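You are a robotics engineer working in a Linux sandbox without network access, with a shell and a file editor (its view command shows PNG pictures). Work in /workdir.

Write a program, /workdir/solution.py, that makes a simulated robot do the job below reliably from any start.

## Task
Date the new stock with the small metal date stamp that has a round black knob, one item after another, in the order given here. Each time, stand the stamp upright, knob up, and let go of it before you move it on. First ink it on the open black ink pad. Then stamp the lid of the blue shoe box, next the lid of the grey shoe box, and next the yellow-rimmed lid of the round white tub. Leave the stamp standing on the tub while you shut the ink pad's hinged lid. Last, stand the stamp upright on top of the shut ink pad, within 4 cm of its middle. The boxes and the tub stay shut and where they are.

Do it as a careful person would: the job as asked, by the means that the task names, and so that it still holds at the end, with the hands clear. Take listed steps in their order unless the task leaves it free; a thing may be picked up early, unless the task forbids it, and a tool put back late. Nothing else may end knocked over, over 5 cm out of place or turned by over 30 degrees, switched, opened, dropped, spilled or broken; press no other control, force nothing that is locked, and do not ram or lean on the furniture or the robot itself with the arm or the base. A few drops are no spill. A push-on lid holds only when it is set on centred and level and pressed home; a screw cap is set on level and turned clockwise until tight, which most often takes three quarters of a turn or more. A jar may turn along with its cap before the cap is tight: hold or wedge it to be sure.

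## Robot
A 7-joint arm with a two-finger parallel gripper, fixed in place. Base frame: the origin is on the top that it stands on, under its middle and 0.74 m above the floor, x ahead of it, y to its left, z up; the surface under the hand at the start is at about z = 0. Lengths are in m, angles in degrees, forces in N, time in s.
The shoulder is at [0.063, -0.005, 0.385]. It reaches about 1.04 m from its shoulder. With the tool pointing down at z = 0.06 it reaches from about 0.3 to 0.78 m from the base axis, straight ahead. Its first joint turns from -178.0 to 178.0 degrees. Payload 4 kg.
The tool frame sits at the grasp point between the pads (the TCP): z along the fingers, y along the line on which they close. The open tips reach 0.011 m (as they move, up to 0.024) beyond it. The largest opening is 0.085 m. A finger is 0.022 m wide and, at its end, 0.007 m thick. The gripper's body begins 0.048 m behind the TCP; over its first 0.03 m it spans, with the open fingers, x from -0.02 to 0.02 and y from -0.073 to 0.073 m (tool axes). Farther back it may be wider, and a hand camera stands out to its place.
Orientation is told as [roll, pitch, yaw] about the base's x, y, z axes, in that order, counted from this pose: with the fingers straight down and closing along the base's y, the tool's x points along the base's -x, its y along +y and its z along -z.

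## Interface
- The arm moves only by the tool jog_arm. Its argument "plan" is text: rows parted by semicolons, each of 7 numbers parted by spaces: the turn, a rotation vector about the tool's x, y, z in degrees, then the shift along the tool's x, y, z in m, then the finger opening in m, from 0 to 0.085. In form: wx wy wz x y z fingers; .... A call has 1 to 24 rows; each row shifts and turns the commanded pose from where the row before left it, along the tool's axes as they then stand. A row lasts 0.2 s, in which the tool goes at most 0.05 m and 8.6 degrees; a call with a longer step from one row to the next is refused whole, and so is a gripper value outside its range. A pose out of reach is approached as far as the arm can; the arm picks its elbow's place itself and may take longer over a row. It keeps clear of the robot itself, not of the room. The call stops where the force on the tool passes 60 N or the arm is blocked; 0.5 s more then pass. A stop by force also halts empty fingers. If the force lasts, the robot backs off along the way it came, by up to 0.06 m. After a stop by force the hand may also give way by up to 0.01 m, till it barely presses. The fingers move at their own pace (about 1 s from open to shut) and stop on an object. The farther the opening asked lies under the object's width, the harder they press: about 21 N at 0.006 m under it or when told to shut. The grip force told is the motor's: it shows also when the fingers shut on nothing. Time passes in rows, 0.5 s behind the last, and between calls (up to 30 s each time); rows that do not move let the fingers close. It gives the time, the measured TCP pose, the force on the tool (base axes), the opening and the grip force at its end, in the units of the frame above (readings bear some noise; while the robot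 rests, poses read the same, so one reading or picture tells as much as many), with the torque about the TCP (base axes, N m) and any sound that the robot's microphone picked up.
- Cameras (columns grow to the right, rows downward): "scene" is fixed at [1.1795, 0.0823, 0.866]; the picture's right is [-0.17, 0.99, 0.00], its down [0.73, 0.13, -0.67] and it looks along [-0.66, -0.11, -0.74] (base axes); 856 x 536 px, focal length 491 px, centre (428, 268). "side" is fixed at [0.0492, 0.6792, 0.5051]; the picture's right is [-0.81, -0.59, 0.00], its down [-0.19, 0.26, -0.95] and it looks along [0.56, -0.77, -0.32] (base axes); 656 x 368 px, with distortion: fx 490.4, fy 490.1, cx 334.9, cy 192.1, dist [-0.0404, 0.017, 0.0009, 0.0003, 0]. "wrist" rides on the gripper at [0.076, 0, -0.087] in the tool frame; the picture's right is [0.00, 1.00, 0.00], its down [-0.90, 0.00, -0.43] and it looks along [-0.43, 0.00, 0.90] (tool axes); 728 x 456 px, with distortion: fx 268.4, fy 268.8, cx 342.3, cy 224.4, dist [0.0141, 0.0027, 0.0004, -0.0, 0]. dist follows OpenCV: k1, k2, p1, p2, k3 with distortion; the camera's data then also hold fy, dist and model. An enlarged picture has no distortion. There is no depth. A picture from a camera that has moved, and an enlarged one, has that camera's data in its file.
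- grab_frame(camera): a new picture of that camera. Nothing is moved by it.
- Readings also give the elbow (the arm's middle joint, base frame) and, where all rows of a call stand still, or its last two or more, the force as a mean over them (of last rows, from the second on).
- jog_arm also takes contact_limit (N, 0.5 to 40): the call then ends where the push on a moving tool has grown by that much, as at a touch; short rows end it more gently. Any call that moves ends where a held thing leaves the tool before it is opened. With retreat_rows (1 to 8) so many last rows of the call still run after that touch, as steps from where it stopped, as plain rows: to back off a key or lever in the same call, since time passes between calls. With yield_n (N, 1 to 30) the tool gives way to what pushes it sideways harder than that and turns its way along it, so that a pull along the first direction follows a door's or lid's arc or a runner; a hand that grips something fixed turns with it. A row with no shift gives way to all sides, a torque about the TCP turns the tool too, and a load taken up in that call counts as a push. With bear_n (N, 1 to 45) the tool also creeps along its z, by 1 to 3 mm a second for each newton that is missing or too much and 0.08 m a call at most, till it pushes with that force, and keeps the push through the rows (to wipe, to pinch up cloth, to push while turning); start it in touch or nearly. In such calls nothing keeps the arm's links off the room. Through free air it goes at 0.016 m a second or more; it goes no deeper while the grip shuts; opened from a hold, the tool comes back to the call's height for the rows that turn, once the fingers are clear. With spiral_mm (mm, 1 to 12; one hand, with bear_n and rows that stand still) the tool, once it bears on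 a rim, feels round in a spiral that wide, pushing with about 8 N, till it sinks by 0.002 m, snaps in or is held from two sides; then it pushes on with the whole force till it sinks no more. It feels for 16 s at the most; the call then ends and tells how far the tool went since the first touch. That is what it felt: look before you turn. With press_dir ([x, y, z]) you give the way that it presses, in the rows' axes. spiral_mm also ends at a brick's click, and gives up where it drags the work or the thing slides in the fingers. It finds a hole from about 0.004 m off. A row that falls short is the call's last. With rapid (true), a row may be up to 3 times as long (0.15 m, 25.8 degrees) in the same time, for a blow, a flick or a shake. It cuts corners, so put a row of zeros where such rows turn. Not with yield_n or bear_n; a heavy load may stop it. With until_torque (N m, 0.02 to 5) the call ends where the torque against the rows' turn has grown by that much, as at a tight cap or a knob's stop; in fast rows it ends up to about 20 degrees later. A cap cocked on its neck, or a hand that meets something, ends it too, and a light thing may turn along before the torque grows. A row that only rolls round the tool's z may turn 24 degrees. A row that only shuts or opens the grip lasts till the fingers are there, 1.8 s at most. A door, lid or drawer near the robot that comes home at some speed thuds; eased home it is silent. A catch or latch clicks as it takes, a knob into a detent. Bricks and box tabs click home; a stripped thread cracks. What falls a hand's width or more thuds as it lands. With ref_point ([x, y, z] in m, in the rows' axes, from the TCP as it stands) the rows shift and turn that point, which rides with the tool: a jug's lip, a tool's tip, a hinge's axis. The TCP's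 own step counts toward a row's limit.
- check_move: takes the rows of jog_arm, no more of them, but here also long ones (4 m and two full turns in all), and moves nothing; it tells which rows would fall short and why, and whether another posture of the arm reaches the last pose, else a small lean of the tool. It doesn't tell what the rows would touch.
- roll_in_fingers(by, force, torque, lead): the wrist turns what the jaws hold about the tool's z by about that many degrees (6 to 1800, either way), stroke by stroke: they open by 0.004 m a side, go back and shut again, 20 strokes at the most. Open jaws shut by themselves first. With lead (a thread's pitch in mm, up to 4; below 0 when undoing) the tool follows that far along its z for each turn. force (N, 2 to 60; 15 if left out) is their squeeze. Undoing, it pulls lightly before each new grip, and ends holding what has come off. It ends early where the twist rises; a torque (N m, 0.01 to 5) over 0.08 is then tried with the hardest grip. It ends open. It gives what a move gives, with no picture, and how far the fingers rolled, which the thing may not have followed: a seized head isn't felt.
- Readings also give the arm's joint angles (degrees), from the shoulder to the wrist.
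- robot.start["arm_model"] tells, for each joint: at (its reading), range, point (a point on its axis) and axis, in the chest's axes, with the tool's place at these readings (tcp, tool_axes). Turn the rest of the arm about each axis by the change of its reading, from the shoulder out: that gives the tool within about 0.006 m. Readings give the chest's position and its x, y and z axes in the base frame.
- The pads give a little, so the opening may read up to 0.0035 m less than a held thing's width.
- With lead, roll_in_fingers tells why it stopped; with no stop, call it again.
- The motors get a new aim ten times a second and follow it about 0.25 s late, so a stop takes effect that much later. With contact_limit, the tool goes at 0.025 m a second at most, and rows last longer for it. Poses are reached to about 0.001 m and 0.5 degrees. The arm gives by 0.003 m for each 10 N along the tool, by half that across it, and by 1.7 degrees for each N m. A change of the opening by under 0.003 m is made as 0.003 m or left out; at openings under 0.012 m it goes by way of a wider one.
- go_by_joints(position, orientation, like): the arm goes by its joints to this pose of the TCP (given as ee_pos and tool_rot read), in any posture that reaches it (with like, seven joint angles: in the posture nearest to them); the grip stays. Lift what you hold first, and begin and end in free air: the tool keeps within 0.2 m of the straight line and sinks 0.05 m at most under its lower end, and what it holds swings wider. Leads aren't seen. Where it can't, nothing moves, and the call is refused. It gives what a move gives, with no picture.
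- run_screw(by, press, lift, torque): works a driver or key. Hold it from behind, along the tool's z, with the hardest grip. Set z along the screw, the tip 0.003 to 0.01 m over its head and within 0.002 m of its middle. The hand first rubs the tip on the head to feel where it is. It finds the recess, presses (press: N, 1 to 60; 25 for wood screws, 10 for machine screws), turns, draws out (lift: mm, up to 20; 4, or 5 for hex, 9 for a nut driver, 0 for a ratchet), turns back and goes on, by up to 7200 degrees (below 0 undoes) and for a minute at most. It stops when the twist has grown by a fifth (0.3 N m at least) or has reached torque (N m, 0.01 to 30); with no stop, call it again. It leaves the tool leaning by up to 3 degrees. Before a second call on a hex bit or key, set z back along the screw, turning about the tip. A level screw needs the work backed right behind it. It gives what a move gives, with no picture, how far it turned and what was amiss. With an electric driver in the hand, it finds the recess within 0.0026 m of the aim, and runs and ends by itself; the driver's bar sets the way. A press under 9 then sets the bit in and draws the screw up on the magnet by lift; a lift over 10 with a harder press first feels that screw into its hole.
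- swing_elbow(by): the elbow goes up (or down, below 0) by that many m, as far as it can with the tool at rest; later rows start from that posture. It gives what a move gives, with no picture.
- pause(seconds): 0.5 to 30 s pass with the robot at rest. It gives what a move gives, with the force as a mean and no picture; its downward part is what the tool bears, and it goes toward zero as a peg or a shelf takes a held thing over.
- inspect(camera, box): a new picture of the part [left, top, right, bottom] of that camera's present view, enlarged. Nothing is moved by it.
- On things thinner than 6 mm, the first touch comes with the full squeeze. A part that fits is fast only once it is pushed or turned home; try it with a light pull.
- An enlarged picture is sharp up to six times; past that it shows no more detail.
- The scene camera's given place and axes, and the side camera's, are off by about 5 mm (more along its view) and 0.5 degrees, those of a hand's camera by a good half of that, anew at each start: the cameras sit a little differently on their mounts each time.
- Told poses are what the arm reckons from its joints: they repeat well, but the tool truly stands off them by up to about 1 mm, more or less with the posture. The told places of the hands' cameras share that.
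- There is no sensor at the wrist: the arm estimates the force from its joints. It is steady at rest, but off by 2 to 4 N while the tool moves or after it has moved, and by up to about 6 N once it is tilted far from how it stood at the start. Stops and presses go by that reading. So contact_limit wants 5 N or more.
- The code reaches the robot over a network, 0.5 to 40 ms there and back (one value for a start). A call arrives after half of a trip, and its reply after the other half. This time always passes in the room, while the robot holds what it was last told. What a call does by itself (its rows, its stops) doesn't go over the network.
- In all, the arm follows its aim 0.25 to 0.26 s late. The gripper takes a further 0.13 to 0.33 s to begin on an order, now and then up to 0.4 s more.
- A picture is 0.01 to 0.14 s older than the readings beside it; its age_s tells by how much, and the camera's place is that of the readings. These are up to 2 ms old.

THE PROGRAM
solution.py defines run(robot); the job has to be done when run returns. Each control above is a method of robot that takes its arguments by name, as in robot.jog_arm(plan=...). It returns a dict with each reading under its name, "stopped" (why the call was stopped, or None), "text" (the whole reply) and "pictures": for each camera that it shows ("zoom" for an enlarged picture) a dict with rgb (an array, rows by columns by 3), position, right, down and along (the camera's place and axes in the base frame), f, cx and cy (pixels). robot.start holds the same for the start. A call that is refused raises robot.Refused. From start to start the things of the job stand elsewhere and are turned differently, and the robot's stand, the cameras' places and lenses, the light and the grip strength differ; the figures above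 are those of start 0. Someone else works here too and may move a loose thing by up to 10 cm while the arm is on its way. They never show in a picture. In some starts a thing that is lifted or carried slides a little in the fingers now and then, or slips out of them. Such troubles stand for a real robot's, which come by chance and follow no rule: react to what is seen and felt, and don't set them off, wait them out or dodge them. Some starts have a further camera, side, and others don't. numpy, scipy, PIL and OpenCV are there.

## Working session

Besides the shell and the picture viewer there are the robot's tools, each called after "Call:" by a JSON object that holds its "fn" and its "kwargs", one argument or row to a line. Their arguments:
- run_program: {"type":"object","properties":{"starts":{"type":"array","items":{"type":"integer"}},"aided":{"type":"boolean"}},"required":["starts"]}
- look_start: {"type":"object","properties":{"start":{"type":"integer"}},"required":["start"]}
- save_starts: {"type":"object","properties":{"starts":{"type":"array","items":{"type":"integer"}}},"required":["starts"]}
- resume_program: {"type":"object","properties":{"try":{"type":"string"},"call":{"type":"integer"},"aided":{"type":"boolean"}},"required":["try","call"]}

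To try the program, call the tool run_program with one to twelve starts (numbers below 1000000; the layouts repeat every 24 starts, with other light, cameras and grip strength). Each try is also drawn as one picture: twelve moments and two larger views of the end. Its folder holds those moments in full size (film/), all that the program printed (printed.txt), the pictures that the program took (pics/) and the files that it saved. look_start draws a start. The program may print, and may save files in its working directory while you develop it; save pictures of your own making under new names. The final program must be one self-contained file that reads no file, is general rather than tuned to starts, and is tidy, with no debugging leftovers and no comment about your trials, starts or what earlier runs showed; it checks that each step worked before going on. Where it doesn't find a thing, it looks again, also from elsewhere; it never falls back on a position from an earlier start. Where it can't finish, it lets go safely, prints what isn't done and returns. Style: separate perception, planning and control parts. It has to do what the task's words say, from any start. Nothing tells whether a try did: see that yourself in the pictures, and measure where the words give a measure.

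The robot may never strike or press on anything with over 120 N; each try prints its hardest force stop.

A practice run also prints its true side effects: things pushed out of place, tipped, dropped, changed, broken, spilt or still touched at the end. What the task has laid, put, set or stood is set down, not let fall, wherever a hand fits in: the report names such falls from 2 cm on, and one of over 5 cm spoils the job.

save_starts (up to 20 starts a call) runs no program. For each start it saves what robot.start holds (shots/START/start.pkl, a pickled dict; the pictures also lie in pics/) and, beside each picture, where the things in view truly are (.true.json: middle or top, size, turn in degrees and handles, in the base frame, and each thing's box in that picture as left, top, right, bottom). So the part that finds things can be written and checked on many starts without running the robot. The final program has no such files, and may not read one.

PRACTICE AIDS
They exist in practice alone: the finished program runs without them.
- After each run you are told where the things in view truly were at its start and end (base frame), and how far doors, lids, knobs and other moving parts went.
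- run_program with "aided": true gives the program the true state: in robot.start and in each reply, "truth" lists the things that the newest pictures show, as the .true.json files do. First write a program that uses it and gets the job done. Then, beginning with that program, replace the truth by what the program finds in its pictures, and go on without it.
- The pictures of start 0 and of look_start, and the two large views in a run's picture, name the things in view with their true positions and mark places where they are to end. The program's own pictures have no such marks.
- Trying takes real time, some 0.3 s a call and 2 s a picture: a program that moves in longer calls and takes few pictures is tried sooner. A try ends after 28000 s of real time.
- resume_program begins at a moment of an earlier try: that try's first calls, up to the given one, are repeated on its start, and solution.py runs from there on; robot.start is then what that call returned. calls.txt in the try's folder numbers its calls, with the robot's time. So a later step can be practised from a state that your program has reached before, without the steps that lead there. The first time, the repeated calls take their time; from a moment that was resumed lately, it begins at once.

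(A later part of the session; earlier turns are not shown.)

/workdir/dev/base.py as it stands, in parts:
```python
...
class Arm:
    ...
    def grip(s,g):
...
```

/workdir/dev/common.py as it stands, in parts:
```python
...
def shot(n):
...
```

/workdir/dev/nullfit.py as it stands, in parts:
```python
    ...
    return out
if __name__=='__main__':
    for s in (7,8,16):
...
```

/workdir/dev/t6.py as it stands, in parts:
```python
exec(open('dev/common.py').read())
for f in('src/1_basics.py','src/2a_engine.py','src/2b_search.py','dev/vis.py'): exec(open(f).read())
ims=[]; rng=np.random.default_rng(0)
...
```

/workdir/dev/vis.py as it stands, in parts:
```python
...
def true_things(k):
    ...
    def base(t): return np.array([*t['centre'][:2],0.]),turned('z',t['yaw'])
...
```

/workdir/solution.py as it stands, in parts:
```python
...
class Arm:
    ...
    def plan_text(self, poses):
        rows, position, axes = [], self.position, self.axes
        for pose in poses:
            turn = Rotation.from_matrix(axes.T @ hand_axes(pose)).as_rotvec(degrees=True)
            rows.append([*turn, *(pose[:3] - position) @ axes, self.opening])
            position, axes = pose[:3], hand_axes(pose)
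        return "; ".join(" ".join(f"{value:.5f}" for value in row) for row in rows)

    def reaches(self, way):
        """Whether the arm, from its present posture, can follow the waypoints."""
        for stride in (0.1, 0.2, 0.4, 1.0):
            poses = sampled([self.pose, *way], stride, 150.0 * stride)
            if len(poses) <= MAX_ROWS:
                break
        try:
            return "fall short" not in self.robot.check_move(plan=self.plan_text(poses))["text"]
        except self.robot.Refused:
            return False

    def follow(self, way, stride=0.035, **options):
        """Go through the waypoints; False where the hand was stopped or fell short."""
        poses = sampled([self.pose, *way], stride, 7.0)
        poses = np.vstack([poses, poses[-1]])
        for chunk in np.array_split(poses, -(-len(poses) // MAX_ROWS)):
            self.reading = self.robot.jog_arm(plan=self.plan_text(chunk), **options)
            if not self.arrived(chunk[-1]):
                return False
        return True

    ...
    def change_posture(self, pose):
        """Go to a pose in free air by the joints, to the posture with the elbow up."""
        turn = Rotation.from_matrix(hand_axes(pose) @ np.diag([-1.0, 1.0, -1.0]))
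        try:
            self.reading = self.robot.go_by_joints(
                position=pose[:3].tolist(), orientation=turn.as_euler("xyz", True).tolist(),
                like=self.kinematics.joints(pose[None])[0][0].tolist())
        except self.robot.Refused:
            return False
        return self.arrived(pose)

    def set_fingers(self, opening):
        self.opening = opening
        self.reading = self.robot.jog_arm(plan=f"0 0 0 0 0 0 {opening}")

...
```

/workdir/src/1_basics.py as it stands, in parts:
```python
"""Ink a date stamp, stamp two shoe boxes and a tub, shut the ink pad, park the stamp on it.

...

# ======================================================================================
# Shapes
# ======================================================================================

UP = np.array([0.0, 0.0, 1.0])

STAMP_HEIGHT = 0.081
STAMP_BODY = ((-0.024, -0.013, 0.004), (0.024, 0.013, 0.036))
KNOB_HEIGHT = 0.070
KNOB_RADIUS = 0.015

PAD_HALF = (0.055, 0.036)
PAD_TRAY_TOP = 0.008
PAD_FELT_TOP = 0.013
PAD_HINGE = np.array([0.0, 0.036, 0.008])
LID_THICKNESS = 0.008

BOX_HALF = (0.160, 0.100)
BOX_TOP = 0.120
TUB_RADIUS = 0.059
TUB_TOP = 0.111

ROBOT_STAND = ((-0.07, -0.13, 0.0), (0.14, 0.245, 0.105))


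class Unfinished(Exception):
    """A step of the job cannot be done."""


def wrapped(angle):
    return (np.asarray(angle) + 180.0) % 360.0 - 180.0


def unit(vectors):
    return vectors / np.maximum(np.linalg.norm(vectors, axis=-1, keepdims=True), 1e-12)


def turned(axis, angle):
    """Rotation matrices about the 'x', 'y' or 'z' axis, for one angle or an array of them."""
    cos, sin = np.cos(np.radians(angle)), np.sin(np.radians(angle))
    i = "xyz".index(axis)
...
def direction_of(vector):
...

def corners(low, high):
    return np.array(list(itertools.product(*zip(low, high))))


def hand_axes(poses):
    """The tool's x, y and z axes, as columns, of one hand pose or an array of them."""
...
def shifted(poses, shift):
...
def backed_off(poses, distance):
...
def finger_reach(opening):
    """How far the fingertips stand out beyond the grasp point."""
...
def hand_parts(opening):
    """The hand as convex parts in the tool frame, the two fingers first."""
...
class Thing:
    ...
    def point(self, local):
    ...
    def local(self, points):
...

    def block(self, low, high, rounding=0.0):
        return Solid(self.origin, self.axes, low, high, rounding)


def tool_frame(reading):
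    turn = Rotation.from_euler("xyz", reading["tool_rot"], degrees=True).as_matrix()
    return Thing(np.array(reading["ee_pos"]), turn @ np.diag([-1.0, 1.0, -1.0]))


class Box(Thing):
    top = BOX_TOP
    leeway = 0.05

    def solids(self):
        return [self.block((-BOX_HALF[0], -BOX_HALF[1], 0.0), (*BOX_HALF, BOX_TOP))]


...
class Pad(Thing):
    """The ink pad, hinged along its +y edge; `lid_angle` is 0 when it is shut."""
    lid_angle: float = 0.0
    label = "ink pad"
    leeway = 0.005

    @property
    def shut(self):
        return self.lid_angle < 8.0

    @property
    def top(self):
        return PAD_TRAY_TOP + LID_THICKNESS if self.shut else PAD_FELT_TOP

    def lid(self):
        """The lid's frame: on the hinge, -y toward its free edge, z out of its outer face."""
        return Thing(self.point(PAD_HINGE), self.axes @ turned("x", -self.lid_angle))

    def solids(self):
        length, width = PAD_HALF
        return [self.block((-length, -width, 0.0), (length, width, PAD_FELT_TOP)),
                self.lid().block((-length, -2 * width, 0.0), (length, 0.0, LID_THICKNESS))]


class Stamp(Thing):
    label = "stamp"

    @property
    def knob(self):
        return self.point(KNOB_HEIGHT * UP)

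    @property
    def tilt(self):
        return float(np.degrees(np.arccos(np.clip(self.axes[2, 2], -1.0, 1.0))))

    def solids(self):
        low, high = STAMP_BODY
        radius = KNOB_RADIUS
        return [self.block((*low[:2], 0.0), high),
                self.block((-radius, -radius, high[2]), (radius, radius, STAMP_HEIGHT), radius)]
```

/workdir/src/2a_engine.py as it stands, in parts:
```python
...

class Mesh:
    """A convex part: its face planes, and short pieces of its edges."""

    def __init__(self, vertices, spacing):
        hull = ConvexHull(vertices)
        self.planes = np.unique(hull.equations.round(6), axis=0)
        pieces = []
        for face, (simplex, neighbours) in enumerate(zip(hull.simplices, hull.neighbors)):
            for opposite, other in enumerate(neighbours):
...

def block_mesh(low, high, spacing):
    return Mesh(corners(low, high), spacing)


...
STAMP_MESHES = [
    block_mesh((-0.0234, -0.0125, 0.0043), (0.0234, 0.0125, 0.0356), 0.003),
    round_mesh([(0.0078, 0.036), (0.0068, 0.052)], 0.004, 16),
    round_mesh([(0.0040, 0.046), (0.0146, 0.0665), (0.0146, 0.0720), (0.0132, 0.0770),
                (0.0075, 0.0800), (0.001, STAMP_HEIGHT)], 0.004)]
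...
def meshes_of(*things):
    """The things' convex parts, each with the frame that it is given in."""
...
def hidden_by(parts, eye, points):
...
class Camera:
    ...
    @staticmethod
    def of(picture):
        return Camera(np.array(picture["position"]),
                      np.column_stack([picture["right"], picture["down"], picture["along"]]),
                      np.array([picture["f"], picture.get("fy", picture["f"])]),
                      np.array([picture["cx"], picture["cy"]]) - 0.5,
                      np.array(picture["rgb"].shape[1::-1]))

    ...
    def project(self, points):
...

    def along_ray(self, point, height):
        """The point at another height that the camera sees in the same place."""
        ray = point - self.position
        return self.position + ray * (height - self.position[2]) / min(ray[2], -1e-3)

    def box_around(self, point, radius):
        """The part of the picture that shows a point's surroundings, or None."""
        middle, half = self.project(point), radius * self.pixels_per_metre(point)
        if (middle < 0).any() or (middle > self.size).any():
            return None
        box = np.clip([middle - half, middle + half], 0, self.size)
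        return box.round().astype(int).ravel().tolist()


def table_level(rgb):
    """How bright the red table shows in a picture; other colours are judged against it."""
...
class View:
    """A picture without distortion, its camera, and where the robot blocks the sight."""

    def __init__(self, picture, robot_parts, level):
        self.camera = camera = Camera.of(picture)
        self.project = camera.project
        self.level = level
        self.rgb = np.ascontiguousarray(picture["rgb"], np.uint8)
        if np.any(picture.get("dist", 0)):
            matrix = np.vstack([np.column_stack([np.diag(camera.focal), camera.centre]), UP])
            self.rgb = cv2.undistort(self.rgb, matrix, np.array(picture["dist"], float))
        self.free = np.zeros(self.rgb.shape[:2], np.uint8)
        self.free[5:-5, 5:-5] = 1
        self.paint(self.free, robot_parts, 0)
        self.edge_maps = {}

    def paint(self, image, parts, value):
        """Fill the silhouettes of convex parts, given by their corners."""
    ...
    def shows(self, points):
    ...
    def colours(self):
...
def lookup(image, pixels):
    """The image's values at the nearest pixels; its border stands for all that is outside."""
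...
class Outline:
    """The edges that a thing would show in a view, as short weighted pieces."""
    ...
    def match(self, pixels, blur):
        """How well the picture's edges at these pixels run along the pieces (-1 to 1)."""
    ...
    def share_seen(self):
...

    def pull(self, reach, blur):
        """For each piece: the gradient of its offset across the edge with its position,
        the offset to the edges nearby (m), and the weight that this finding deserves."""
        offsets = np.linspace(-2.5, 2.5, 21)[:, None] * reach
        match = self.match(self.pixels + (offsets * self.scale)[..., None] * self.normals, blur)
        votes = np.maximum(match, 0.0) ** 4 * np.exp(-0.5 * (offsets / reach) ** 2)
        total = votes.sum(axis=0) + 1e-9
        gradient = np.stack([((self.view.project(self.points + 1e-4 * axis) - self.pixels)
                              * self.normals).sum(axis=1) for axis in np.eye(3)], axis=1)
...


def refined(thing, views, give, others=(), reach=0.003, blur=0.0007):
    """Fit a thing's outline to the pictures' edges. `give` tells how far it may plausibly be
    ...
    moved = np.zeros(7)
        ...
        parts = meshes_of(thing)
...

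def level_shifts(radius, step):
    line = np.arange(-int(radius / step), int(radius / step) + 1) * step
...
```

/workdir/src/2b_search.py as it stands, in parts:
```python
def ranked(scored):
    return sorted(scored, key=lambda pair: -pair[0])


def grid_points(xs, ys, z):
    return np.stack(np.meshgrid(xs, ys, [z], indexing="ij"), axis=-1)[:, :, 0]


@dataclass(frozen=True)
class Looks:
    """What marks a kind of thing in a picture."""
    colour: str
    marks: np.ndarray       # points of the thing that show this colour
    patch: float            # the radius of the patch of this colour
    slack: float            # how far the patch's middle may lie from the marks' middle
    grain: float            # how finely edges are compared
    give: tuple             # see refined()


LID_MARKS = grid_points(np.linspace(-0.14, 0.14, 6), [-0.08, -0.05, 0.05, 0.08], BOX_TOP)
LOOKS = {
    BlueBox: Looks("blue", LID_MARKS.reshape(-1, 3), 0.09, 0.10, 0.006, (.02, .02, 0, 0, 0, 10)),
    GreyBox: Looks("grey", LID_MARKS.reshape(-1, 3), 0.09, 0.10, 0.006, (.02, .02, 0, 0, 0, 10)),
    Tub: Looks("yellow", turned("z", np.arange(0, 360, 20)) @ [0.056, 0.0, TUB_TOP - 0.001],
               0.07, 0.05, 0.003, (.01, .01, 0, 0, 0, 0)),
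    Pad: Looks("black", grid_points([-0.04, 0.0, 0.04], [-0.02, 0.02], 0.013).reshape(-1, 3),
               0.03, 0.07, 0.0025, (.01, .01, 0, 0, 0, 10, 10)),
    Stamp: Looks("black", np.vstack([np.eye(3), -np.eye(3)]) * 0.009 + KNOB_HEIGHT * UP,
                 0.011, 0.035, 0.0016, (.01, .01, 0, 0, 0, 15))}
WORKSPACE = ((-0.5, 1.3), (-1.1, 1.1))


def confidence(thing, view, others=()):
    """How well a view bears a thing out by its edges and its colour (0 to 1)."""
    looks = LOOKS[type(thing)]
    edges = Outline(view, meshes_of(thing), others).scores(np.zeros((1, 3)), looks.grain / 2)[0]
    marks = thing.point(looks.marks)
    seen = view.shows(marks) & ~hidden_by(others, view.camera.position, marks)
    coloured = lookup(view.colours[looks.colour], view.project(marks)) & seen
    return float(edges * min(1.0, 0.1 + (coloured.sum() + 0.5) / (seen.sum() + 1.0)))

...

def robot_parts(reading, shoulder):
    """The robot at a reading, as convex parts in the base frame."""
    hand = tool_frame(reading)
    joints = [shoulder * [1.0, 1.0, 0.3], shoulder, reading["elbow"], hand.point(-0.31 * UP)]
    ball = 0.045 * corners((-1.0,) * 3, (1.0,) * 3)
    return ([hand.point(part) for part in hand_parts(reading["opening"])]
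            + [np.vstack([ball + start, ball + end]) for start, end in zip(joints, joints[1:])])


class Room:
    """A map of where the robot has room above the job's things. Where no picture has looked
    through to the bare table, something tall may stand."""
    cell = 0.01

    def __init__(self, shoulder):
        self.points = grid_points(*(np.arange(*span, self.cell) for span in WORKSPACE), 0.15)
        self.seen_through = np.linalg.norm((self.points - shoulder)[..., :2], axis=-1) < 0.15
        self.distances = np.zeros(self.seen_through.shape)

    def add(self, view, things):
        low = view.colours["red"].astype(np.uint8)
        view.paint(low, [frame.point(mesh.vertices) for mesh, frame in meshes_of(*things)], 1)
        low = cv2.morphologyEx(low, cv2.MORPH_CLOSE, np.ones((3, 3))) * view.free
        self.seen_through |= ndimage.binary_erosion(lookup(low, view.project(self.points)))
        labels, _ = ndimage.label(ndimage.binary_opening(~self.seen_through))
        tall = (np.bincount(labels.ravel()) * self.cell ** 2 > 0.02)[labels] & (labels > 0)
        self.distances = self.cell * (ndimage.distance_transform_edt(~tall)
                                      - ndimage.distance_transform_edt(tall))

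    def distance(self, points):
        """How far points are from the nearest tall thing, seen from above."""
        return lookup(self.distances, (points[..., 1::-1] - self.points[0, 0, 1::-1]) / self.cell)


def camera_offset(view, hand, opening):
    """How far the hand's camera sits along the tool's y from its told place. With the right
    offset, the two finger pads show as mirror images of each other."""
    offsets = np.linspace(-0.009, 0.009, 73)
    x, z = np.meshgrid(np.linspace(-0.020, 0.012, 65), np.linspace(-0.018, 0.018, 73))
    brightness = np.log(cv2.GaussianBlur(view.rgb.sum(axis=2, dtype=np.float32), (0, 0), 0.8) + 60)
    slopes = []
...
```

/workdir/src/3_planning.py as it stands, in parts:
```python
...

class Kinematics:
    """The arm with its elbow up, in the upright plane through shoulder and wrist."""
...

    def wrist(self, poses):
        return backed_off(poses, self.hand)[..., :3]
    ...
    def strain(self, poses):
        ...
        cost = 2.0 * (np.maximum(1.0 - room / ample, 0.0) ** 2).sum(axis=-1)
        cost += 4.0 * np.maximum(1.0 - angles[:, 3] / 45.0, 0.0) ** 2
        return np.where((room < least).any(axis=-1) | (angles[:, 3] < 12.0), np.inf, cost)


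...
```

View /workdir/dev/s.png

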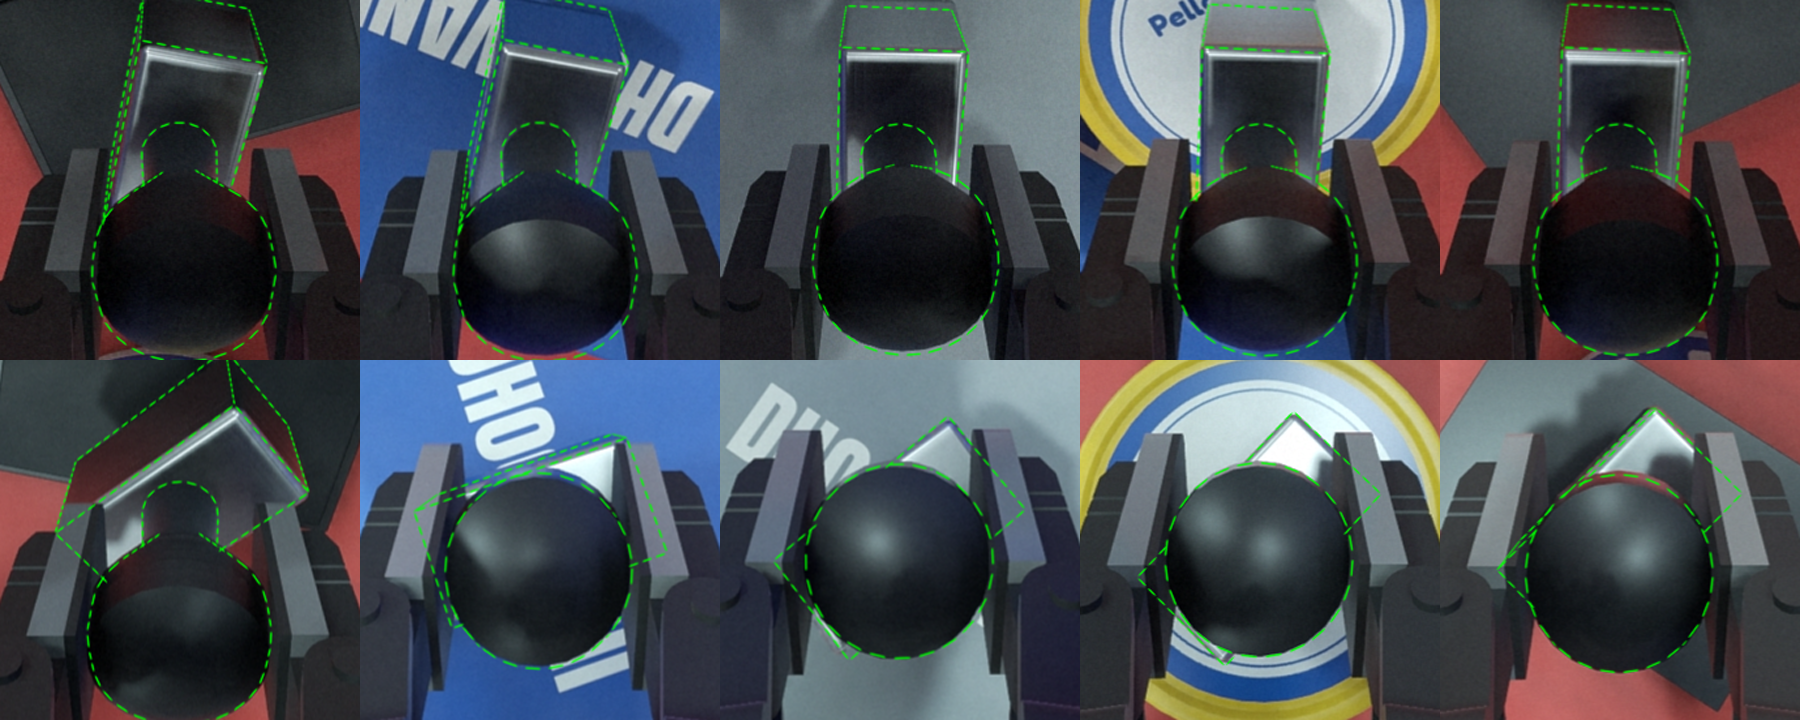

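```bash
cd /workdir; python - <<'E'
s=open('src/1_basics.py').read()
e=open('src/2a_engine.py').read()
mesh=e[e.index('class Mesh:'):e.index('def block_mesh')]
e=e.replace(mesh,''); open('src/2a_engine.py','w').write(e)
s=s.replace('''@dataclass(frozen=True)
class Solid:''',mesh+'''def skin_of(parts, spacing):
    """Points on the corners and edges of convex parts."""
    points = np.vstack([*parts, *(Mesh(part, spacing).points for part in parts)])
    return points[np.unique(np.round(points / 0.005), axis=0, return_index=True)[1]]


STAMP_SKIN = skin_of([corners(*STAMP_BODY), corners((-0.021, -0.006, 0.0), (0.021, 0.006, 0.004)),
                      corners((-0.007, -0.007, 0.036), (0.007, 0.007, STAMP_HEIGHT))], 0.012)
STAMP_SKIN = np.vstack([STAMP_SKIN,
                        turned("z", np.arange(0, 360, 30)) @ [KNOB_RADIUS, 0.0, KNOB_HEIGHT]])


@dataclass(frozen=True)
class Solid:''')
s=s.replace('''@dataclass(frozen=True)
class Thing:''','''def gaps(points, solids):
    """How far each point is from the table and the solids."""
    return np.min([points[..., 2], *(solid.distance(points) for solid in solids)], axis=0)


@dataclass(frozen=True)
class Thing:''')
s=s.replace('''    def block(self, low''','''    def placed_in(self, frame):
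        """Where a thing given in a frame is, and the other way round."""
        return replace(self, origin=frame.point(self.origin), axes=frame.axes @ self.axes)

    def relative_to(self, frame):
        return replace(self, origin=frame.local(self.origin), axes=frame.axes.T @ self.axes)

    def block(self, low''').replace('''        """Where a thing given in a frame is, and the other way round."""\n''','')
s=s.replace('''ROBOT_STAND =''','''HAND_CAMERA = np.array([0.076, 0.0, -0.087])
ROBOT_STAND =''')
s=s.replace('''def wrapped(angle):''','''class Setback(Exception):
    """A move did not go as planned; the step can be taken up again."""


def wrapped(angle):''')
s=s.replace('''def corners(low, high):''','''def level_distance(first, second):
    return np.linalg.norm(first[..., :2] - second[..., :2], axis=-1)


def grid_points(xs, ys, z):
    return np.stack(np.meshgrid(xs, ys, [z], indexing="ij"), axis=-1)[:, :, 0]


def corners(low, high):''')
s=s.replace('''class Box(Thing):''','''def solids_of(things):
    return [solid for thing in things for solid in thing.solids()]


def level_under(points, things):
    """The height of the surface on which something would rest at each point."""
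    feet = points * [1.0, 1.0, 0.0]
    return np.max([0 * feet[..., 2], *(thing.top * (thing.solids()[0].distance(feet) <= 1e-6)
                                       for thing in things)], axis=0)


class Box(Thing):''')
s=s.replace("leeway = 0.05","leeway = 0.06")
s=s.replace('''    leeway = 0.005

''','''
''').replace('''    def lid(self):''','''    @property
    def leeway(self):
        return 0.012 if self.shut else 0.004

    def lid(self):''')
s=s.replace('''class Stamp(Thing):
    label = "stamp"
''','''class Stamp(Thing):
    label = "stamp"
''').replace('''    def solids(self):
        low, high = STAMP_BODY''','''    @property
    def upright(self):
        return self.tilt < 6.0

    def solids(self):
        low, high = STAMP_BODY''')
open('src/1_basics.py','w').write(s)

e=open('src/2a_engine.py').read()
e=e.replace('''    def pull(self, reach, blur):''','''    def evidence(self, blur):
        """The length of the pieces that the picture bears out, less that of those it does not."""
        seen = self.in_sight & self.view.shows(self.points)
        return (self.match(self.pixels, blur) - 0.35) @ (self.lengths * seen)

    def pull(self, reach, blur):''')
old=e[e.index('    def along_ray'):e.index('    def box_around')]
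e=e.replace(old,'')
e=e.replace('''    def __init__(self, picture, robot_parts, level):
        self.camera = camera = Camera.of(picture)
''','''    def __init__(self, picture, robot_parts, level, shift=0.0):
        self.camera = camera = Camera.of(picture, shift)
''').replace('''    def of(picture):
        return Camera(np.array(picture["position"]),''','''    def of(picture, shift=0.0):
        return Camera(np.array(picture["position"]) + shift,''')
open('src/2a_engine.py','w').write(e)
E
python - <<'E'
old=open('/workdir/src/2b_search.py').read()
off=old[old.index('def camera_offset'):]
open('/workdir/src/2b_search.py','w').write('''def ranked(scored):
    return sorted(scored, key=lambda pair: -pair[0])


@dataclass(frozen=True)
class Looks:
    """What marks a kind of thing in a picture."""
    colour: str
    marks: np.ndarray       # points of the thing that show this colour
    patch: float            # the radius of the patch of this colour
    slack: float            # how far the patch's middle may lie from the marks' middle
    extent: float           # the radius of a picture that shows it all
    grain: float            # how finely edges are compared
    give: tuple             # see refined()


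BOX_LOOKS = Looks("blue", grid_points(np.linspace(-0.14, 0.14, 6), [-0.08, -0.05, 0.05, 0.08],
                                      BOX_TOP).reshape(-1, 3),
                  0.09, 0.10, 0.35, 0.005, (0.02, 0.02, 0, 0, 0, 10))
LOOKS = {
    BlueBox: BOX_LOOKS,
    GreyBox: replace(BOX_LOOKS, colour="grey"),
    Tub: Looks("yellow", turned("z", np.arange(0, 360, 20)) @ [0.056, 0.0, TUB_TOP - 0.001],
               0.07, 0.05, 0.14, 0.003, (0.01, 0.01, 0, 0, 0, 0)),
    Pad: Looks("black", grid_points([-0.04, 0.0, 0.04], [-0.02, 0.02], 0.013).reshape(-1, 3),
               0.03, 0.07, 0.13, 0.0025, (0.01, 0.01, 0, 0, 0, 10, 5)),
    Stamp: Looks("black", np.vstack([np.eye(3), -np.eye(3)]) * 0.009 + KNOB_HEIGHT * UP,
                 0.011, 0.035, 0.085, 0.0016, (0.01, 0.01, 0, 0, 0, 15))}

WORKSPACE = ((-0.5, 1.3), (-1.1, 1.1))
OPEN_LID = 105.0
DOUBTFUL, LIKELY, SURE = 0.25, 0.40, 0.52


def stances(tilts, rolls):
    """The stamp's axes for each tilt, roll about its stem and direction of its knob."""
    directions = turned("z", np.arange(0, 360, 18))
    return np.vstack([directions @ turned("x", tilt) @ turned("z", roll)
                      for tilt, roll in zip(tilts, rolls)])


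STANDING = turned("z", np.arange(0, 180, 22.5))
AT_REST = np.vstack([STANDING, stances([88.0, 90.0], [0.0, 90.0])])
PROPPED = stances(*zip(*itertools.product([25, 45, 62, 76, 102, 116, 135], [0, 60, 90, 120])))


def middle_of(thing):
    return thing.point(LOOKS[type(thing)].marks.mean(axis=0))


def confidence(thing, view, others):
    """How well a view bears a thing out by its edges and its colour (0 to 1)."""
    looks = LOOKS[type(thing)]
    edges = Outline(view, meshes_of(thing), others).scores(np.zeros((1, 3)), looks.grain / 2)[0]
    marks = thing.point(looks.marks)
    seen = view.shows(marks) & ~hidden_by(others, view.camera.position, marks)
    coloured = lookup(view.colours[looks.colour], view.project(marks)) & seen
    return float(edges * min(1.0, 0.1 + (coloured.sum() + 0.5) / (seen.sum() + 1.0)))


def best_fits(guesses, view, radius, others, keep=4, give=None):
    """Slide each guess about within a radius and refine the best: (confidence, thing) pairs."""
    fits, placed = [], []
    for guess in guesses:
        grain = LOOKS[type(guess)].grain
        shifts = level_shifts(radius, 1.5 * grain)
        scores = (Outline(view, meshes_of(guess), others).scores(shifts, grain)
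                  - 0.02 * np.linalg.norm(shifts, axis=1) / radius)
        placed.append((scores.max(), replace(guess, origin=guess.origin + shifts[scores.argmax()])))
    for _, thing in ranked(placed)[:keep]:
        looks = LOOKS[type(thing)]
        thing = refined(thing, view, give or looks.give, others, looks.grain)
        fits.append((confidence(thing, view, others), thing))
    return ranked(fits)


def patches(view, looks, height, allowed, count):
    """Places on a level plane where a patch of the colour stands out from its surroundings."""
    cell = min(looks.patch / 2.5, 0.012)
    points = grid_points(*(np.arange(*span, cell) for span in WORKSPACE), height)
    pixels = view.project(points)
    seen = lookup(view.free, pixels).astype(np.float32)
    coloured = lookup(view.colours[looks.colour], pixels) * seen
    width = int(2 * looks.patch / cell) | 1
    inner, outer = (cv2.blur(coloured, (size, size)) / cv2.blur(seen, (size, size)).clip(0.6)
                    for size in (width, 4 * width + 1))
    contrast = cv2.GaussianBlur(inner - outer, (0, 0), width / 6)
    peaks = (contrast == ndimage.maximum_filter(contrast, width + 2)) & (contrast > 0.08)
    peaks[peaks] = allowed(points[peaks])
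    return list(points[peaks][np.argsort(-contrast[peaks])[:count]])


def resting_stamps(eye, sighted, all_axes, things):
    """Stamps with the given axes that rest on something, their knobs seen on one line of sight."""
    ray = sighted - eye
    heights = np.arange(0.215, 0.0, -0.006)
    knobs = eye + ray * ((heights - eye[2]) / min(ray[2], -1e-3))[:, None]
    solids = [solid for solid in solids_of(things) if solid.distance(knobs).min() < 0.09]
    visible = np.minimum.accumulate(gaps(knobs, solids)) > -0.008
    skins = (STAMP_SKIN - KNOB_HEIGHT * UP) @ all_axes.transpose(0, 2, 1)
    gap = gaps(knobs[:, None, None] + skins, solids).min(axis=-1)
    stamps = []
    for row, column in np.argwhere((gap[:-1] > 0) & (gap[1:] <= 0) & visible[:-1, None]):
        share = gap[row, column] / (gap[row, column] - gap[row + 1, column])
        knob = knobs[row] + share * (knobs[row + 1] - knobs[row])
        stamps.append(Stamp(knob - KNOB_HEIGHT * all_axes[column][:, 2], all_axes[column]))
    return stamps


def guesses_at(seed, like, view, things):
    """The poses in which a thing like this one could make a patch of its colour at the seed."""
    if isinstance(like, Stamp):
        return resting_stamps(view.camera.position, seed, AT_REST, things)
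    turns = {Tub: [0.0], Pad: np.arange(0, 360, 15)}.get(type(like), np.arange(0, 180, 12))
    return [replace(like, origin=seed * [1.0, 1.0, 0.0], axes=turned("z", turn)) for turn in turns]


def search(like, view, things, allowed, count=4, seeds=()):
    """Where a view may show a thing like this one among the others; the likeliest first."""
    looks, others, fits = LOOKS[type(like)], meshes_of(*things), []
    for seed in [*patches(view, looks, looks.marks[:, 2].mean(), allowed, count), *seeds]:
        fits += best_fits(guesses_at(seed, like, view, things), view, looks.slack, others)[:1]
    return ranked(fits)


def with_lid_measured(pad, view, others):
    """The pad with the lid angle for which a view has the most evidence."""
    looks = LOOKS[Pad]
    pads = [refined(replace(pad, lid_angle=angle), view, (0.002, 0.002, 0, 0, 0, 2, 10), others,
                    looks.grain) for angle in np.arange(0.0, 180.0, 12.0)]
    best = max(pads, key=lambda one: Outline(view, meshes_of(one), others).evidence(looks.grain / 2))
    return replace(best, lid_angle=0.0) if best.shut else best


'''+off+'''def robot_parts(reading, shoulder):
    """The robot at a reading, as convex parts in the base frame."""
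    hand = tool_frame(reading)
    joints = [shoulder * [1.0, 1.0, 0.3], shoulder, reading["elbow"], hand.point(-0.31 * UP)]
    ball = 0.045 * corners((-1.0,) * 3, (1.0,) * 3)
    return ([hand.point(part) for part in hand_parts(reading["opening"])]
            + [np.vstack([ball + start, ball + end]) for start, end in zip(joints, joints[1:])])


def depth_within(outline, points):
    """How deep points lie within the convex hull of others, seen from above."""
    planes = ConvexHull(np.array(outline)[:, :2], qhull_options="QJ").equations
    return -(points[..., :2] @ planes[:, :2].T + planes[:, 2]).max(axis=-1)


class Room:
    """A map of where the robot has room above the job's things: between them, and where a
    picture has looked through to the bare table. Elsewhere something tall may stand."""
    cell = 0.01

    def __init__(self, shoulder):
        self.shoulder = shoulder
        self.points = grid_points(*(np.arange(*span, self.cell) for span in WORKSPACE), 0.15)
        self.clear = level_distance(self.points, shoulder) < 0.15
        self.distances = np.zeros(self.clear.shape)

    def add(self, view, things):
        low = view.colours["red"].astype(np.uint8)
        view.paint(low, [frame.point(mesh.vertices) for mesh, frame in meshes_of(*things)], 1)
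        low = cv2.morphologyEx(low, cv2.MORPH_CLOSE, np.ones((3, 3))) * view.free
        self.clear |= ndimage.binary_erosion(lookup(low, view.project(self.points)))
        clear = self.clear
        if len(things) > 1:
            middles = [self.shoulder, *(thing.origin for thing in things)]
            clear = clear | (depth_within(middles, self.points) > -0.06)
        labels, _ = ndimage.label(ndimage.binary_opening(~clear))
        tall = (np.bincount(labels.ravel()) * self.cell ** 2 > 0.02)[labels] & (labels > 0)
        self.distances = self.cell * (ndimage.distance_transform_edt(~tall)
                                      - ndimage.distance_transform_edt(tall))

    def distance(self, points):
        """How far points are from the nearest tall thing, seen from above."""
        return lookup(self.distances, (points[..., 1::-1] - self.points[0, 0, 1::-1]) / self.cell)


class Eyes:
    """Takes pictures and keeps what they show: the things, by kind, and the room."""

    def __init__(self, robot, arm):
        self.robot, self.arm = robot, arm
        self.shoulder = arm.kinematics.shoulder
        self.things = {}
        self.room = Room(self.shoulder)
        pictures = robot.start["pictures"]
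        self.fixed_cameras = [name for name in pictures if name != "wrist"]
        self.levels = {name: table_level(picture["rgb"]) for name, picture in pictures.items()}
        self.hand_camera = Camera.of(pictures["wrist"])
        self.mount = Thing(self.hand_camera.position, self.hand_camera.axes).relative_to(arm.frame)
        self.offsets = [0.0]
        self.calibrate(pictures["wrist"])
        self.discover([self.view_of(name, picture) for name, picture in pictures.items()])

    def calibrate(self, picture):
        view = View(picture, (), self.levels["wrist"])
        self.offsets.append(camera_offset(view, self.arm.frame, self.arm.reading["opening"]))

    def view_of(self, name, picture):
        blocking = robot_parts(self.arm.reading, self.shoulder)
        if self.arm.grip:
            held = self.arm.grip.stamp.placed_in(self.arm.frame)
            blocking += [held.point(mesh.vertices) for mesh in STAMP_MESHES]
        shift = np.median(self.offsets) * self.arm.frame.axes[:, 1] * (name == "wrist")
        return View(picture, blocking, self.levels[name], shift)

    def view(self, name):
        picture = self.robot.grab_frame(camera=name)["pictures"][name]
        if name == "wrist" and self.arm.reading["opening"] > 0.08:
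            self.calibrate(picture)
        return self.view_of(name, picture)

    def all_views(self):
        return [self.view(name) for name in ["wrist", *self.fixed_cameras]]

    def close_view(self, point, radius):
        """The hand camera's enlarged view of a point's surroundings; None if it looks away."""
        mount = self.mount.placed_in(self.arm.frame)
        camera = replace(self.hand_camera, position=mount.origin, axes=mount.axes)
        box = camera.box_around(point, radius)
        if box is None:
            return None
        if box[3] - box[1] > 0.8 * camera.size[1]:
            return self.view("wrist")
        return self.view_of("wrist", self.robot.inspect(camera="wrist", box=box)["pictures"]["zoom"])

    def besides(self, kind):
        return [thing for other, thing in self.things.items() if other is not kind]

    def within_reach(self, points):
        return np.abs(level_distance(points, self.shoulder) - 0.66) < 0.5

    def candidates(self, like, views, allowed, count=4):
        """Fits from several views; those that other views agree with come first."""
        things = self.besides(type(like))
        fits = [fit for view in views for fit in search(like, view, things, allowed, count)
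                if fit[0] > DOUBTFUL]

        def backing(fit):
            return fit[0] + sum(score - DOUBTFUL for score, other in fits
                                if level_distance(other.origin, fit[1].origin) < 0.04)
        return sorted(fits, key=backing, reverse=True)

    def discover(self, views):
        """Add to the things that are known, the large ones first, and to the map of the room."""
        def in_the_open(points):
            return self.within_reach(points) & (self.room.distance(points) > 0)

        large = [kind(np.zeros(3)) for kind in (BlueBox, GreyBox, Tub)]
        small = [Pad(np.zeros(3), lid_angle=OPEN_LID), Stamp(np.zeros(3))]
        for group, allowed in ((large, self.within_reach), (small, in_the_open)):
            for like in group:
                if type(like) not in self.things:
                    for score, thing in self.candidates(like, views, allowed)[:1]:
                        if score > LIKELY:
                            self.things[type(thing)] = thing
            for view in views:
                self.room.add(view, list(self.things.values()))

    def review(self, name):
        """Correct the things that a camera shows well: by the hand's camera however little,
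        by a fixed one only where they have been moved. Gives the view."""
        view = self.view(name)
        for kind, known in list(self.things.items()):
            others = meshes_of(*self.besides(kind))
            if kind is Stamp or Outline(view, meshes_of(known), others).share_seen() < 0.45:
                continue
            fits = best_fits([known], view, 0.025, others)
            if fits[0][0] < LIKELY:
                fits += search(known, view, self.besides(kind), near(known, 0.15), 2)
            score, thing = ranked(fits)[0]
            if score > SURE and (name == "wrist"
                                 or level_distance(thing.origin, known.origin) > 0.03):
                self.things[kind] = thing
        return view

    def confirm(self, candidate):
        """Measure a thing with the hand's camera where it is thought to be; True if it is there."""
        kind, middle = type(candidate), middle_of(candidate)
        view = self.close_view(middle, LOOKS[kind].extent)
        if view is None:
            return False
        things = self.besides(kind)
        others = meshes_of(*things)
        score, thing = best_fits([candidate], view, 0.02, others)[0]
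        for rival_score, rival in search(candidate, view, things, near(candidate, 0.12), 2,
                                         [middle])[:1]:
            if rival_score > score + 0.06:
                score, thing = rival_score, rival
        if kind is Stamp and DOUBTFUL < score < SURE + 0.1 * (not thing.upright):
            propped = resting_stamps(view.camera.position, thing.knob, PROPPED, things)
            for rival_score, rival in best_fits(propped, view, 0.008, others, 6,
                                                (0.004, 0.004, 0.001, 8, 8, 8))[:1]:
                if rival_score > score + 0.10:
                    score, thing = rival_score, rival
        if score > LIKELY:
            self.things[kind] = thing
        return score > LIKELY

    def sight(self, kind):
        """Measure a thing from where the hand is, also if it has been moved; True if it shows."""
        known = self.things[kind]
        return self.confirm(known) or any(
            self.confirm(thing)
            for _, thing in self.candidates(known, [self.view("wrist")], near(known, 0.16))[:2])

    def measure_lid(self):
        pad = self.things[Pad]
        view = self.close_view(pad.origin, LOOKS[Pad].extent)
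        if view is not None:
            self.things[Pad] = with_lid_measured(pad, view, meshes_of(*self.besides(Pad)))


def near(thing, radius):
    """A test for points within a radius of a thing, seen from above."""
    return lambda points: level_distance(points, middle_of(thing)) < radius


''')
e=open('/workdir/src/2a_engine.py').read()
old=e[e.index('def refined('):e.index('def level_shifts')]
e=e.replace(old,'''def refined(thing, view, give, others, grain):
    """Fit a thing's outline to a picture's edges. `give` tells how far it may plausibly be
    off: along x, y and z (m), about them (degrees), and in a pad's lid angle."""
    give = np.r_[give[:3], np.radians(give[3:]), np.zeros(7 - len(give))]
    moved = np.zeros(7)
    for reach in grain * np.r_[np.geomspace(1.5, 0.5, 7), [0.5] * 3]:
        outline = Outline(view, meshes_of(thing), others)
        gradient, offset, weight = outline.pull(reach, max(grain, reach) / 2)
        swing = np.zeros(len(offset))
        if isinstance(thing, Pad):
            arms = outline.points - thing.lid().origin
            swing = np.cross(gradient, arms) @ thing.axes[:, 0] * (outline.part == 1)
        turn = np.cross(outline.points - thing.origin, gradient)
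        rows = np.column_stack([gradient, turn, swing]) * give
        weighted = rows.T * weight / (0.02 * reach ** 2)
        step = np.linalg.solve(np.eye(7) + weighted @ rows, 1.5 * weighted @ offset - moved)
        moved, step = moved + step, step * give
        thing = replace(thing, origin=thing.origin + step[:3],
                        axes=Rotation.from_rotvec(step[3:6]).as_matrix() @ thing.axes)
        if isinstance(thing, Pad):
            thing = replace(thing, lid_angle=max(thing.lid_angle + np.degrees(step[6]), 0.0))
    return thing


''')
open('/workdir/src/2a_engine.py','w').write(e)
E
```

```text
(no output)
```

```bash
cd /workdir; python - <<'E'
old=open('src/3_planning.py').read()
kin=old[old.index('class Kinematics:'):old.index('@dataclass(frozen=True)\nclass Transfer')]
kin=kin.replace('''        cost += 4.0 * np.maximum(1.0 - angles[:, 3] / 45.0, 0.0) ** 2
''','''        cost += 4.0 * np.maximum(1.0 - angles[:, 3] / 45.0, 0.0) ** 2
        cost += 3.0 * np.maximum((angles[:, 3] - FOLDED_ELBOW) / 8.0 + 0.5, 0.0) ** 2
''').replace('''    def wrist(self, poses):''','''    def swing(self, poses):
        """How far each pose's heading is turned from straight out."""
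        return poses[..., 3] - self.bearing(poses)

    def wrist(self, poses):''')
open('src/3_planning.py','w').write('''# ======================================================================================
# Planning
# ======================================================================================

WIDE_OPEN = 0.085
READY_OPENING = 0.052
KNOB_OPENING = 2 * KNOB_RADIUS
LOOK_DISTANCE = 0.10
HOVER_HEIGHT = 0.02
CARRY_GAP = 0.025
LID_PUSH_RADIUS = 0.055
FOLDED_ELBOW = 126.0
HEADINGS = np.arange(-150.0, 151.0, 10.0)
LEANS = np.arange(-60.0, 81.0, 5.0)


def sampled(waypoints, stride, swing=7.0):
    """Poses along the straight legs between the waypoints, without the first waypoint."""
    poses = []
    for start, end in zip(waypoints, waypoints[1:]):
        change = end - start
        count = max(np.linalg.norm(change[:3]) / stride, np.linalg.norm(change[3:]) / swing)
        poses.extend(np.linspace(start, end, int(np.ceil(count - 0.01)) + 1)[1:])
    return np.array(poses or waypoints[-1:])


def clearance(poses, points, solids):
    """For each pose, how far points that ride on the tool stay from the table and solids."""
    axes = hand_axes(poses).transpose(0, 2, 1)
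    placed = poses[:, None, :3] + points @ axes
    spine = poses[:, None, :3] + np.linspace(0.03, -0.3, 6)[:, None] * axes[:, None, 2]
    gap = placed[..., 2].min(axis=1)
    for solid in solids:
        close = solid.distance(spine).min(axis=1) < 0.15
        gap[close] = np.minimum(gap[close], solid.distance(placed[close]).min(axis=1))
    return gap


def crowding(gap, least, ample):
    """The cost of a clearance: none when it is ample, endless under the least allowed."""
    return np.where(gap < least, np.inf, 4.0 * np.maximum(1.0 - gap / ample, 0.0) ** 2)


def cheapest(costs, poses, count=8):
    """The indices of the cheapest poses, leaving out those much like a cheaper one."""
    scaled, chosen = poses * [200.0, 200.0, 200.0, 1.0, 1.0], []
    for index in np.argsort(costs):
        if len(chosen) == count or not np.isfinite(costs[index]):
            break
        if all(np.abs(scaled[index] - scaled[other]).max() > 14.0 for other in chosen):
            chosen.append(index)
    return chosen


def best_poses(costs, poses, count=8):
    poses = poses.reshape(-1, 5)
    return poses[cheapest(costs.ravel(), poses, count)]


'''+kin+'''@dataclass(frozen=True)
class Grip:
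    """How the hand holds the stamp: the stamp in the tool frame, and the hand's lean and its
    height over the stamp's lowest point as it took it."""
    stamp: Stamp
    lean: float
    height: float

    @staticmethod
    def at(pose, stamp):
        return Grip(stamp.relative_to(frame_of(pose)), pose[4],
                    pose[2] - stamp.point(STAMP_SKIN)[:, 2].min())

    @property
    def standing_lean(self):
        """The lean at which the stamp is upright; None if there is no such lean."""
        x, y, z = self.stamp.axes[:, 2]
        lean = np.degrees(np.arctan2(x, -z))
        return lean if abs(y) < 0.12 and LEANS[0] - 1 < lean < LEANS[-1] + 1 else None


@dataclass(frozen=True)
class Move:
    """A pose at which the hand acts. A pick may be a drag that ends at another pose; a
    placing is on the target or only a step on the way."""
    pose: np.ndarray
    drag_to: np.ndarray = None
    on_target: bool = False


class Planner:
    """Chooses hand poses and ways between them among the things, as last seen."""

    def __init__(self, kinematics, things, room):
        self.kinematics, self.things, self.room = kinematics, things, room
        self.table_points = []
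        self.skins = {}
        for opening in (0.0, KNOB_OPENING, READY_OPENING, WIDE_OPEN):
            parts = hand_parts(opening)
            self.skins[opening] = skin_of(parts[:2], 0.02), skin_of(parts[2:], 0.03)

    def note_table(self):
        """Where the things stand, there is table; stopovers are kept to that area."""
        self.table_points += [thing.point(corner) for thing in self.things.values()
                              for corner in corners(thing.solids()[0].low, thing.solids()[0].high)]

    def besides(self, kind):
        return [thing for other, thing in self.things.items() if other is not kind]

    def solids(self, left_out=None):
        return [Solid(np.zeros(3), np.eye(3), *ROBOT_STAND), *solids_of(self.besides(left_out))]

    # ---- what a pose costs

    def arm_cost(self, poses):
        """Strain on the joints and nearness of the arm to tall things."""
        shoulder, wrist = self.kinematics.shoulder, self.kinematics.wrist(poses)
        upper_arm = shoulder + 0.22 * unit((wrist - shoulder) * [1.0, 1.0, 0.0])
        camera = poses[:, :3] + hand_axes(poses) @ (HAND_CAMERA * [0.7, 0.0, 1.0])
        points = np.vstack([np.linspace(upper_arm, wrist, 4), np.linspace(wrist, poses[:, :3], 4),
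                            camera[None]])
        room = self.room.distance(points).min(axis=0)
        return self.kinematics.strain(poses) + 3.0 * crowding(room, 0.04, 0.13)

    def cost(self, poses, opening, solids, least=0.005):
        cost = self.arm_cost(poses)
        fingers, rest = self.skins[opening]
        for points, limits in ((fingers, (least - 0.003, 0.012)), (rest, (least, 0.035))):
            usable = np.isfinite(cost)
            cost[usable] += crowding(clearance(poses[usable], points, solids), *limits)
        return cost

    def station_cost(self, poses, opening=READY_OPENING):
        """The cost of taking or leaving the stamp at each pose, with the ways in and out."""
        flat, solids = poses.reshape(-1, 5), self.solids(Stamp)
        cost = self.cost(flat, opening, solids) + (flat[:, 4] / 60.0) ** 2
        for others in (backed_off(flat, 0.04), backed_off(flat, LOOK_DISTANCE),
                       shifted(flat, 0.04 * UP)):
            usable = np.isfinite(cost)
            cost[usable] += 0.2 * self.cost(others[usable], opening, solids)
        return cost.reshape(poses.shape[:-1])

    def sees(self, poses, thing):
        """Whether nothing stands between the hand's camera and a thing."""
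        eyes = poses[..., :3] + hand_axes(poses) @ HAND_CAMERA
        line = np.linspace(middle_of(thing), eyes, 30)[2:]
        return gaps(line, self.solids(type(thing))).min(axis=0) > 0.006

    def around(self, point, leans, headings=None):
        """Hand poses at a point, for every lean (rows) and heading (columns)."""
        bearing = self.kinematics.bearing(point)
        swings = HEADINGS if headings is None else wrapped(headings - bearing)
        lean, heading = np.meshgrid(leans, bearing + swings, indexing="ij")
        return np.dstack([np.broadcast_to(point, (*lean.shape, 3)), heading, lean])

    # ---- where to look from

    def home(self, bearing):
        """A pose high over the table from which the hand's camera sees much of it."""
        place = self.kinematics.shoulder + turned("z", bearing) @ [0.42, 0.0, 0.0]
        return np.r_[place[:2], 0.38, bearing, 20.0]

    def viewpoints(self, thing, distance, count):
        """Poses from which the hand's camera sees a thing from about a distance."""
        poses = np.tile(self.around(middle_of(thing), np.arange(-20.0, 61.0, 10.0)), (3, 1, 1, 1))
        extra = np.array([0.0, 0.06, 0.12])[:, None, None]
        axes = hand_axes(poses)
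        sight = axes @ turned("y", -15.0) @ UP
        poses[..., :3] -= (distance + extra)[..., None] * sight + axes @ HAND_CAMERA
        cost = self.cost(poses.reshape(-1, 5), WIDE_OPEN, self.solids(), 0.035)
        cost = (cost.reshape(poses.shape[:-1]) + 12.0 * extra + 6.0 * (1.0 + sight[..., 2])
                + np.abs(HEADINGS) / 100.0 + 10.0 * ~self.sees(poses, thing))
        poses = poses.reshape(-1, 5)
        return poses[cheapest(cost.ravel(), poses * [0.0, 0.0, 0.0, 0.25, 0.5], count)]

    def lookouts(self, place, grip):
        """Poses short of a placing from which the target shows past the fingers and the stamp."""
        lean, slope = np.radians(place[4]), np.tan(np.radians(21.0))
        lifts = np.arange(0.04, 0.17, 0.02)
        drops = lifts + grip.height
        backs = ((HAND_CAMERA[0] + slope * HAND_CAMERA[2]
                  + drops * (np.sin(lean) - slope * np.cos(lean)))
                 / (np.cos(lean) + slope * np.sin(lean))).clip(0.0)
        ahead = turned("z", place[3])[:, 0]
        poses = shifted(np.tile(place, (len(lifts), 1)),
                        lifts[:, None] * UP - backs[:, None] * ahead)
        cost = self.cost(poses, KNOB_OPENING, self.solids(), CARRY_GAP) + 30.0 * lifts
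        cost[clearance(poses, grip.stamp.point(STAMP_SKIN), self.solids()) < CARRY_GAP] = np.inf
        return [*best_poses(cost, poses, 2), shifted(place, HOVER_HEIGHT * UP)]

    # ---- where to put the stamp

    def spots_on(self, target):
        """(cost, point) pairs on a target: its middle, and a little nearer and farther."""
        middle = target.origin + target.top * UP
        outward = unit((middle - self.kinematics.shoulder) * [1.0, 1.0, 0.0])
        shares = (0.0, -0.5, -1.0, 0.5, 1.0) if isinstance(target, Box) else (0.0, -1.0)
        return [(2.0 * abs(share), middle + share * target.leeway * outward) for share in shares]

    def free_spots(self, point):
        """(cost, point) pairs on open table, the nearer to a point the better."""
        spots = grid_points(*(np.arange(*span, 0.02) for span in WORKSPACE), 0.0).reshape(-1, 3)
        spots = spots[depth_within(self.table_points, spots) > 0.03]
        gap = np.min([solid.distance(spots) for solid in self.solids(Stamp)], axis=0)
        cost = (3.0 * crowding(gap, 0.05, 0.16) + 4.0 * level_distance(spots, point)
                + 10.0 * np.abs(level_distance(spots, self.kinematics.shoulder) - 0.55))
        return [(cost[index], spots[index])
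                for index in cheapest(cost, np.pad(spots, ((0, 0), (0, 2))), 5)]

    def standings(self, grip, spots):
        """The poses in which a grip stands the stamp on the spots, and their costs."""
        if grip.standing_lean is None or not spots:
            return np.array([np.inf]), np.zeros((1, 5))
        poses = np.vstack([self.around(point, [grip.standing_lean]) for _, point in spots])
        poses[..., :3] -= hand_axes(poses) @ grip.stamp.origin
        cost = self.station_cost(poses) + np.array([[extra] for extra, _ in spots])
        return cost.ravel(), poses.reshape(-1, 5)

    def righting_cost(self, knobs, directions):
        """What it would cost to take lying stamps by the knob so that they can be stood up."""
        bearing = self.kinematics.bearing(knobs)
        return np.min([self.station_cost(np.column_stack(
            [knobs + 0.013 * UP, bearing + wrapped(directions + flip - bearing),
             np.full(len(knobs), lean)])) for flip, lean in ((180.0, 45.0), (0.0, -35.0))], axis=0)

    def layings(self, grip, point):
        """The poses in which a grip lays the stamp down again, better to take, and their costs."""
        spots = self.free_spots(point) + [
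            spot for box in self.things.values()
            if isinstance(box, Box) and level_under(point, [box]) for spot in self.spots_on(box)]
        if not spots:
            return np.array([np.inf]), np.zeros((1, 5))
        poses = np.vstack([self.around(spot + grip.height * UP, [grip.lean])[0]
                           for _, spot in spots])
        axes = hand_axes(poses)
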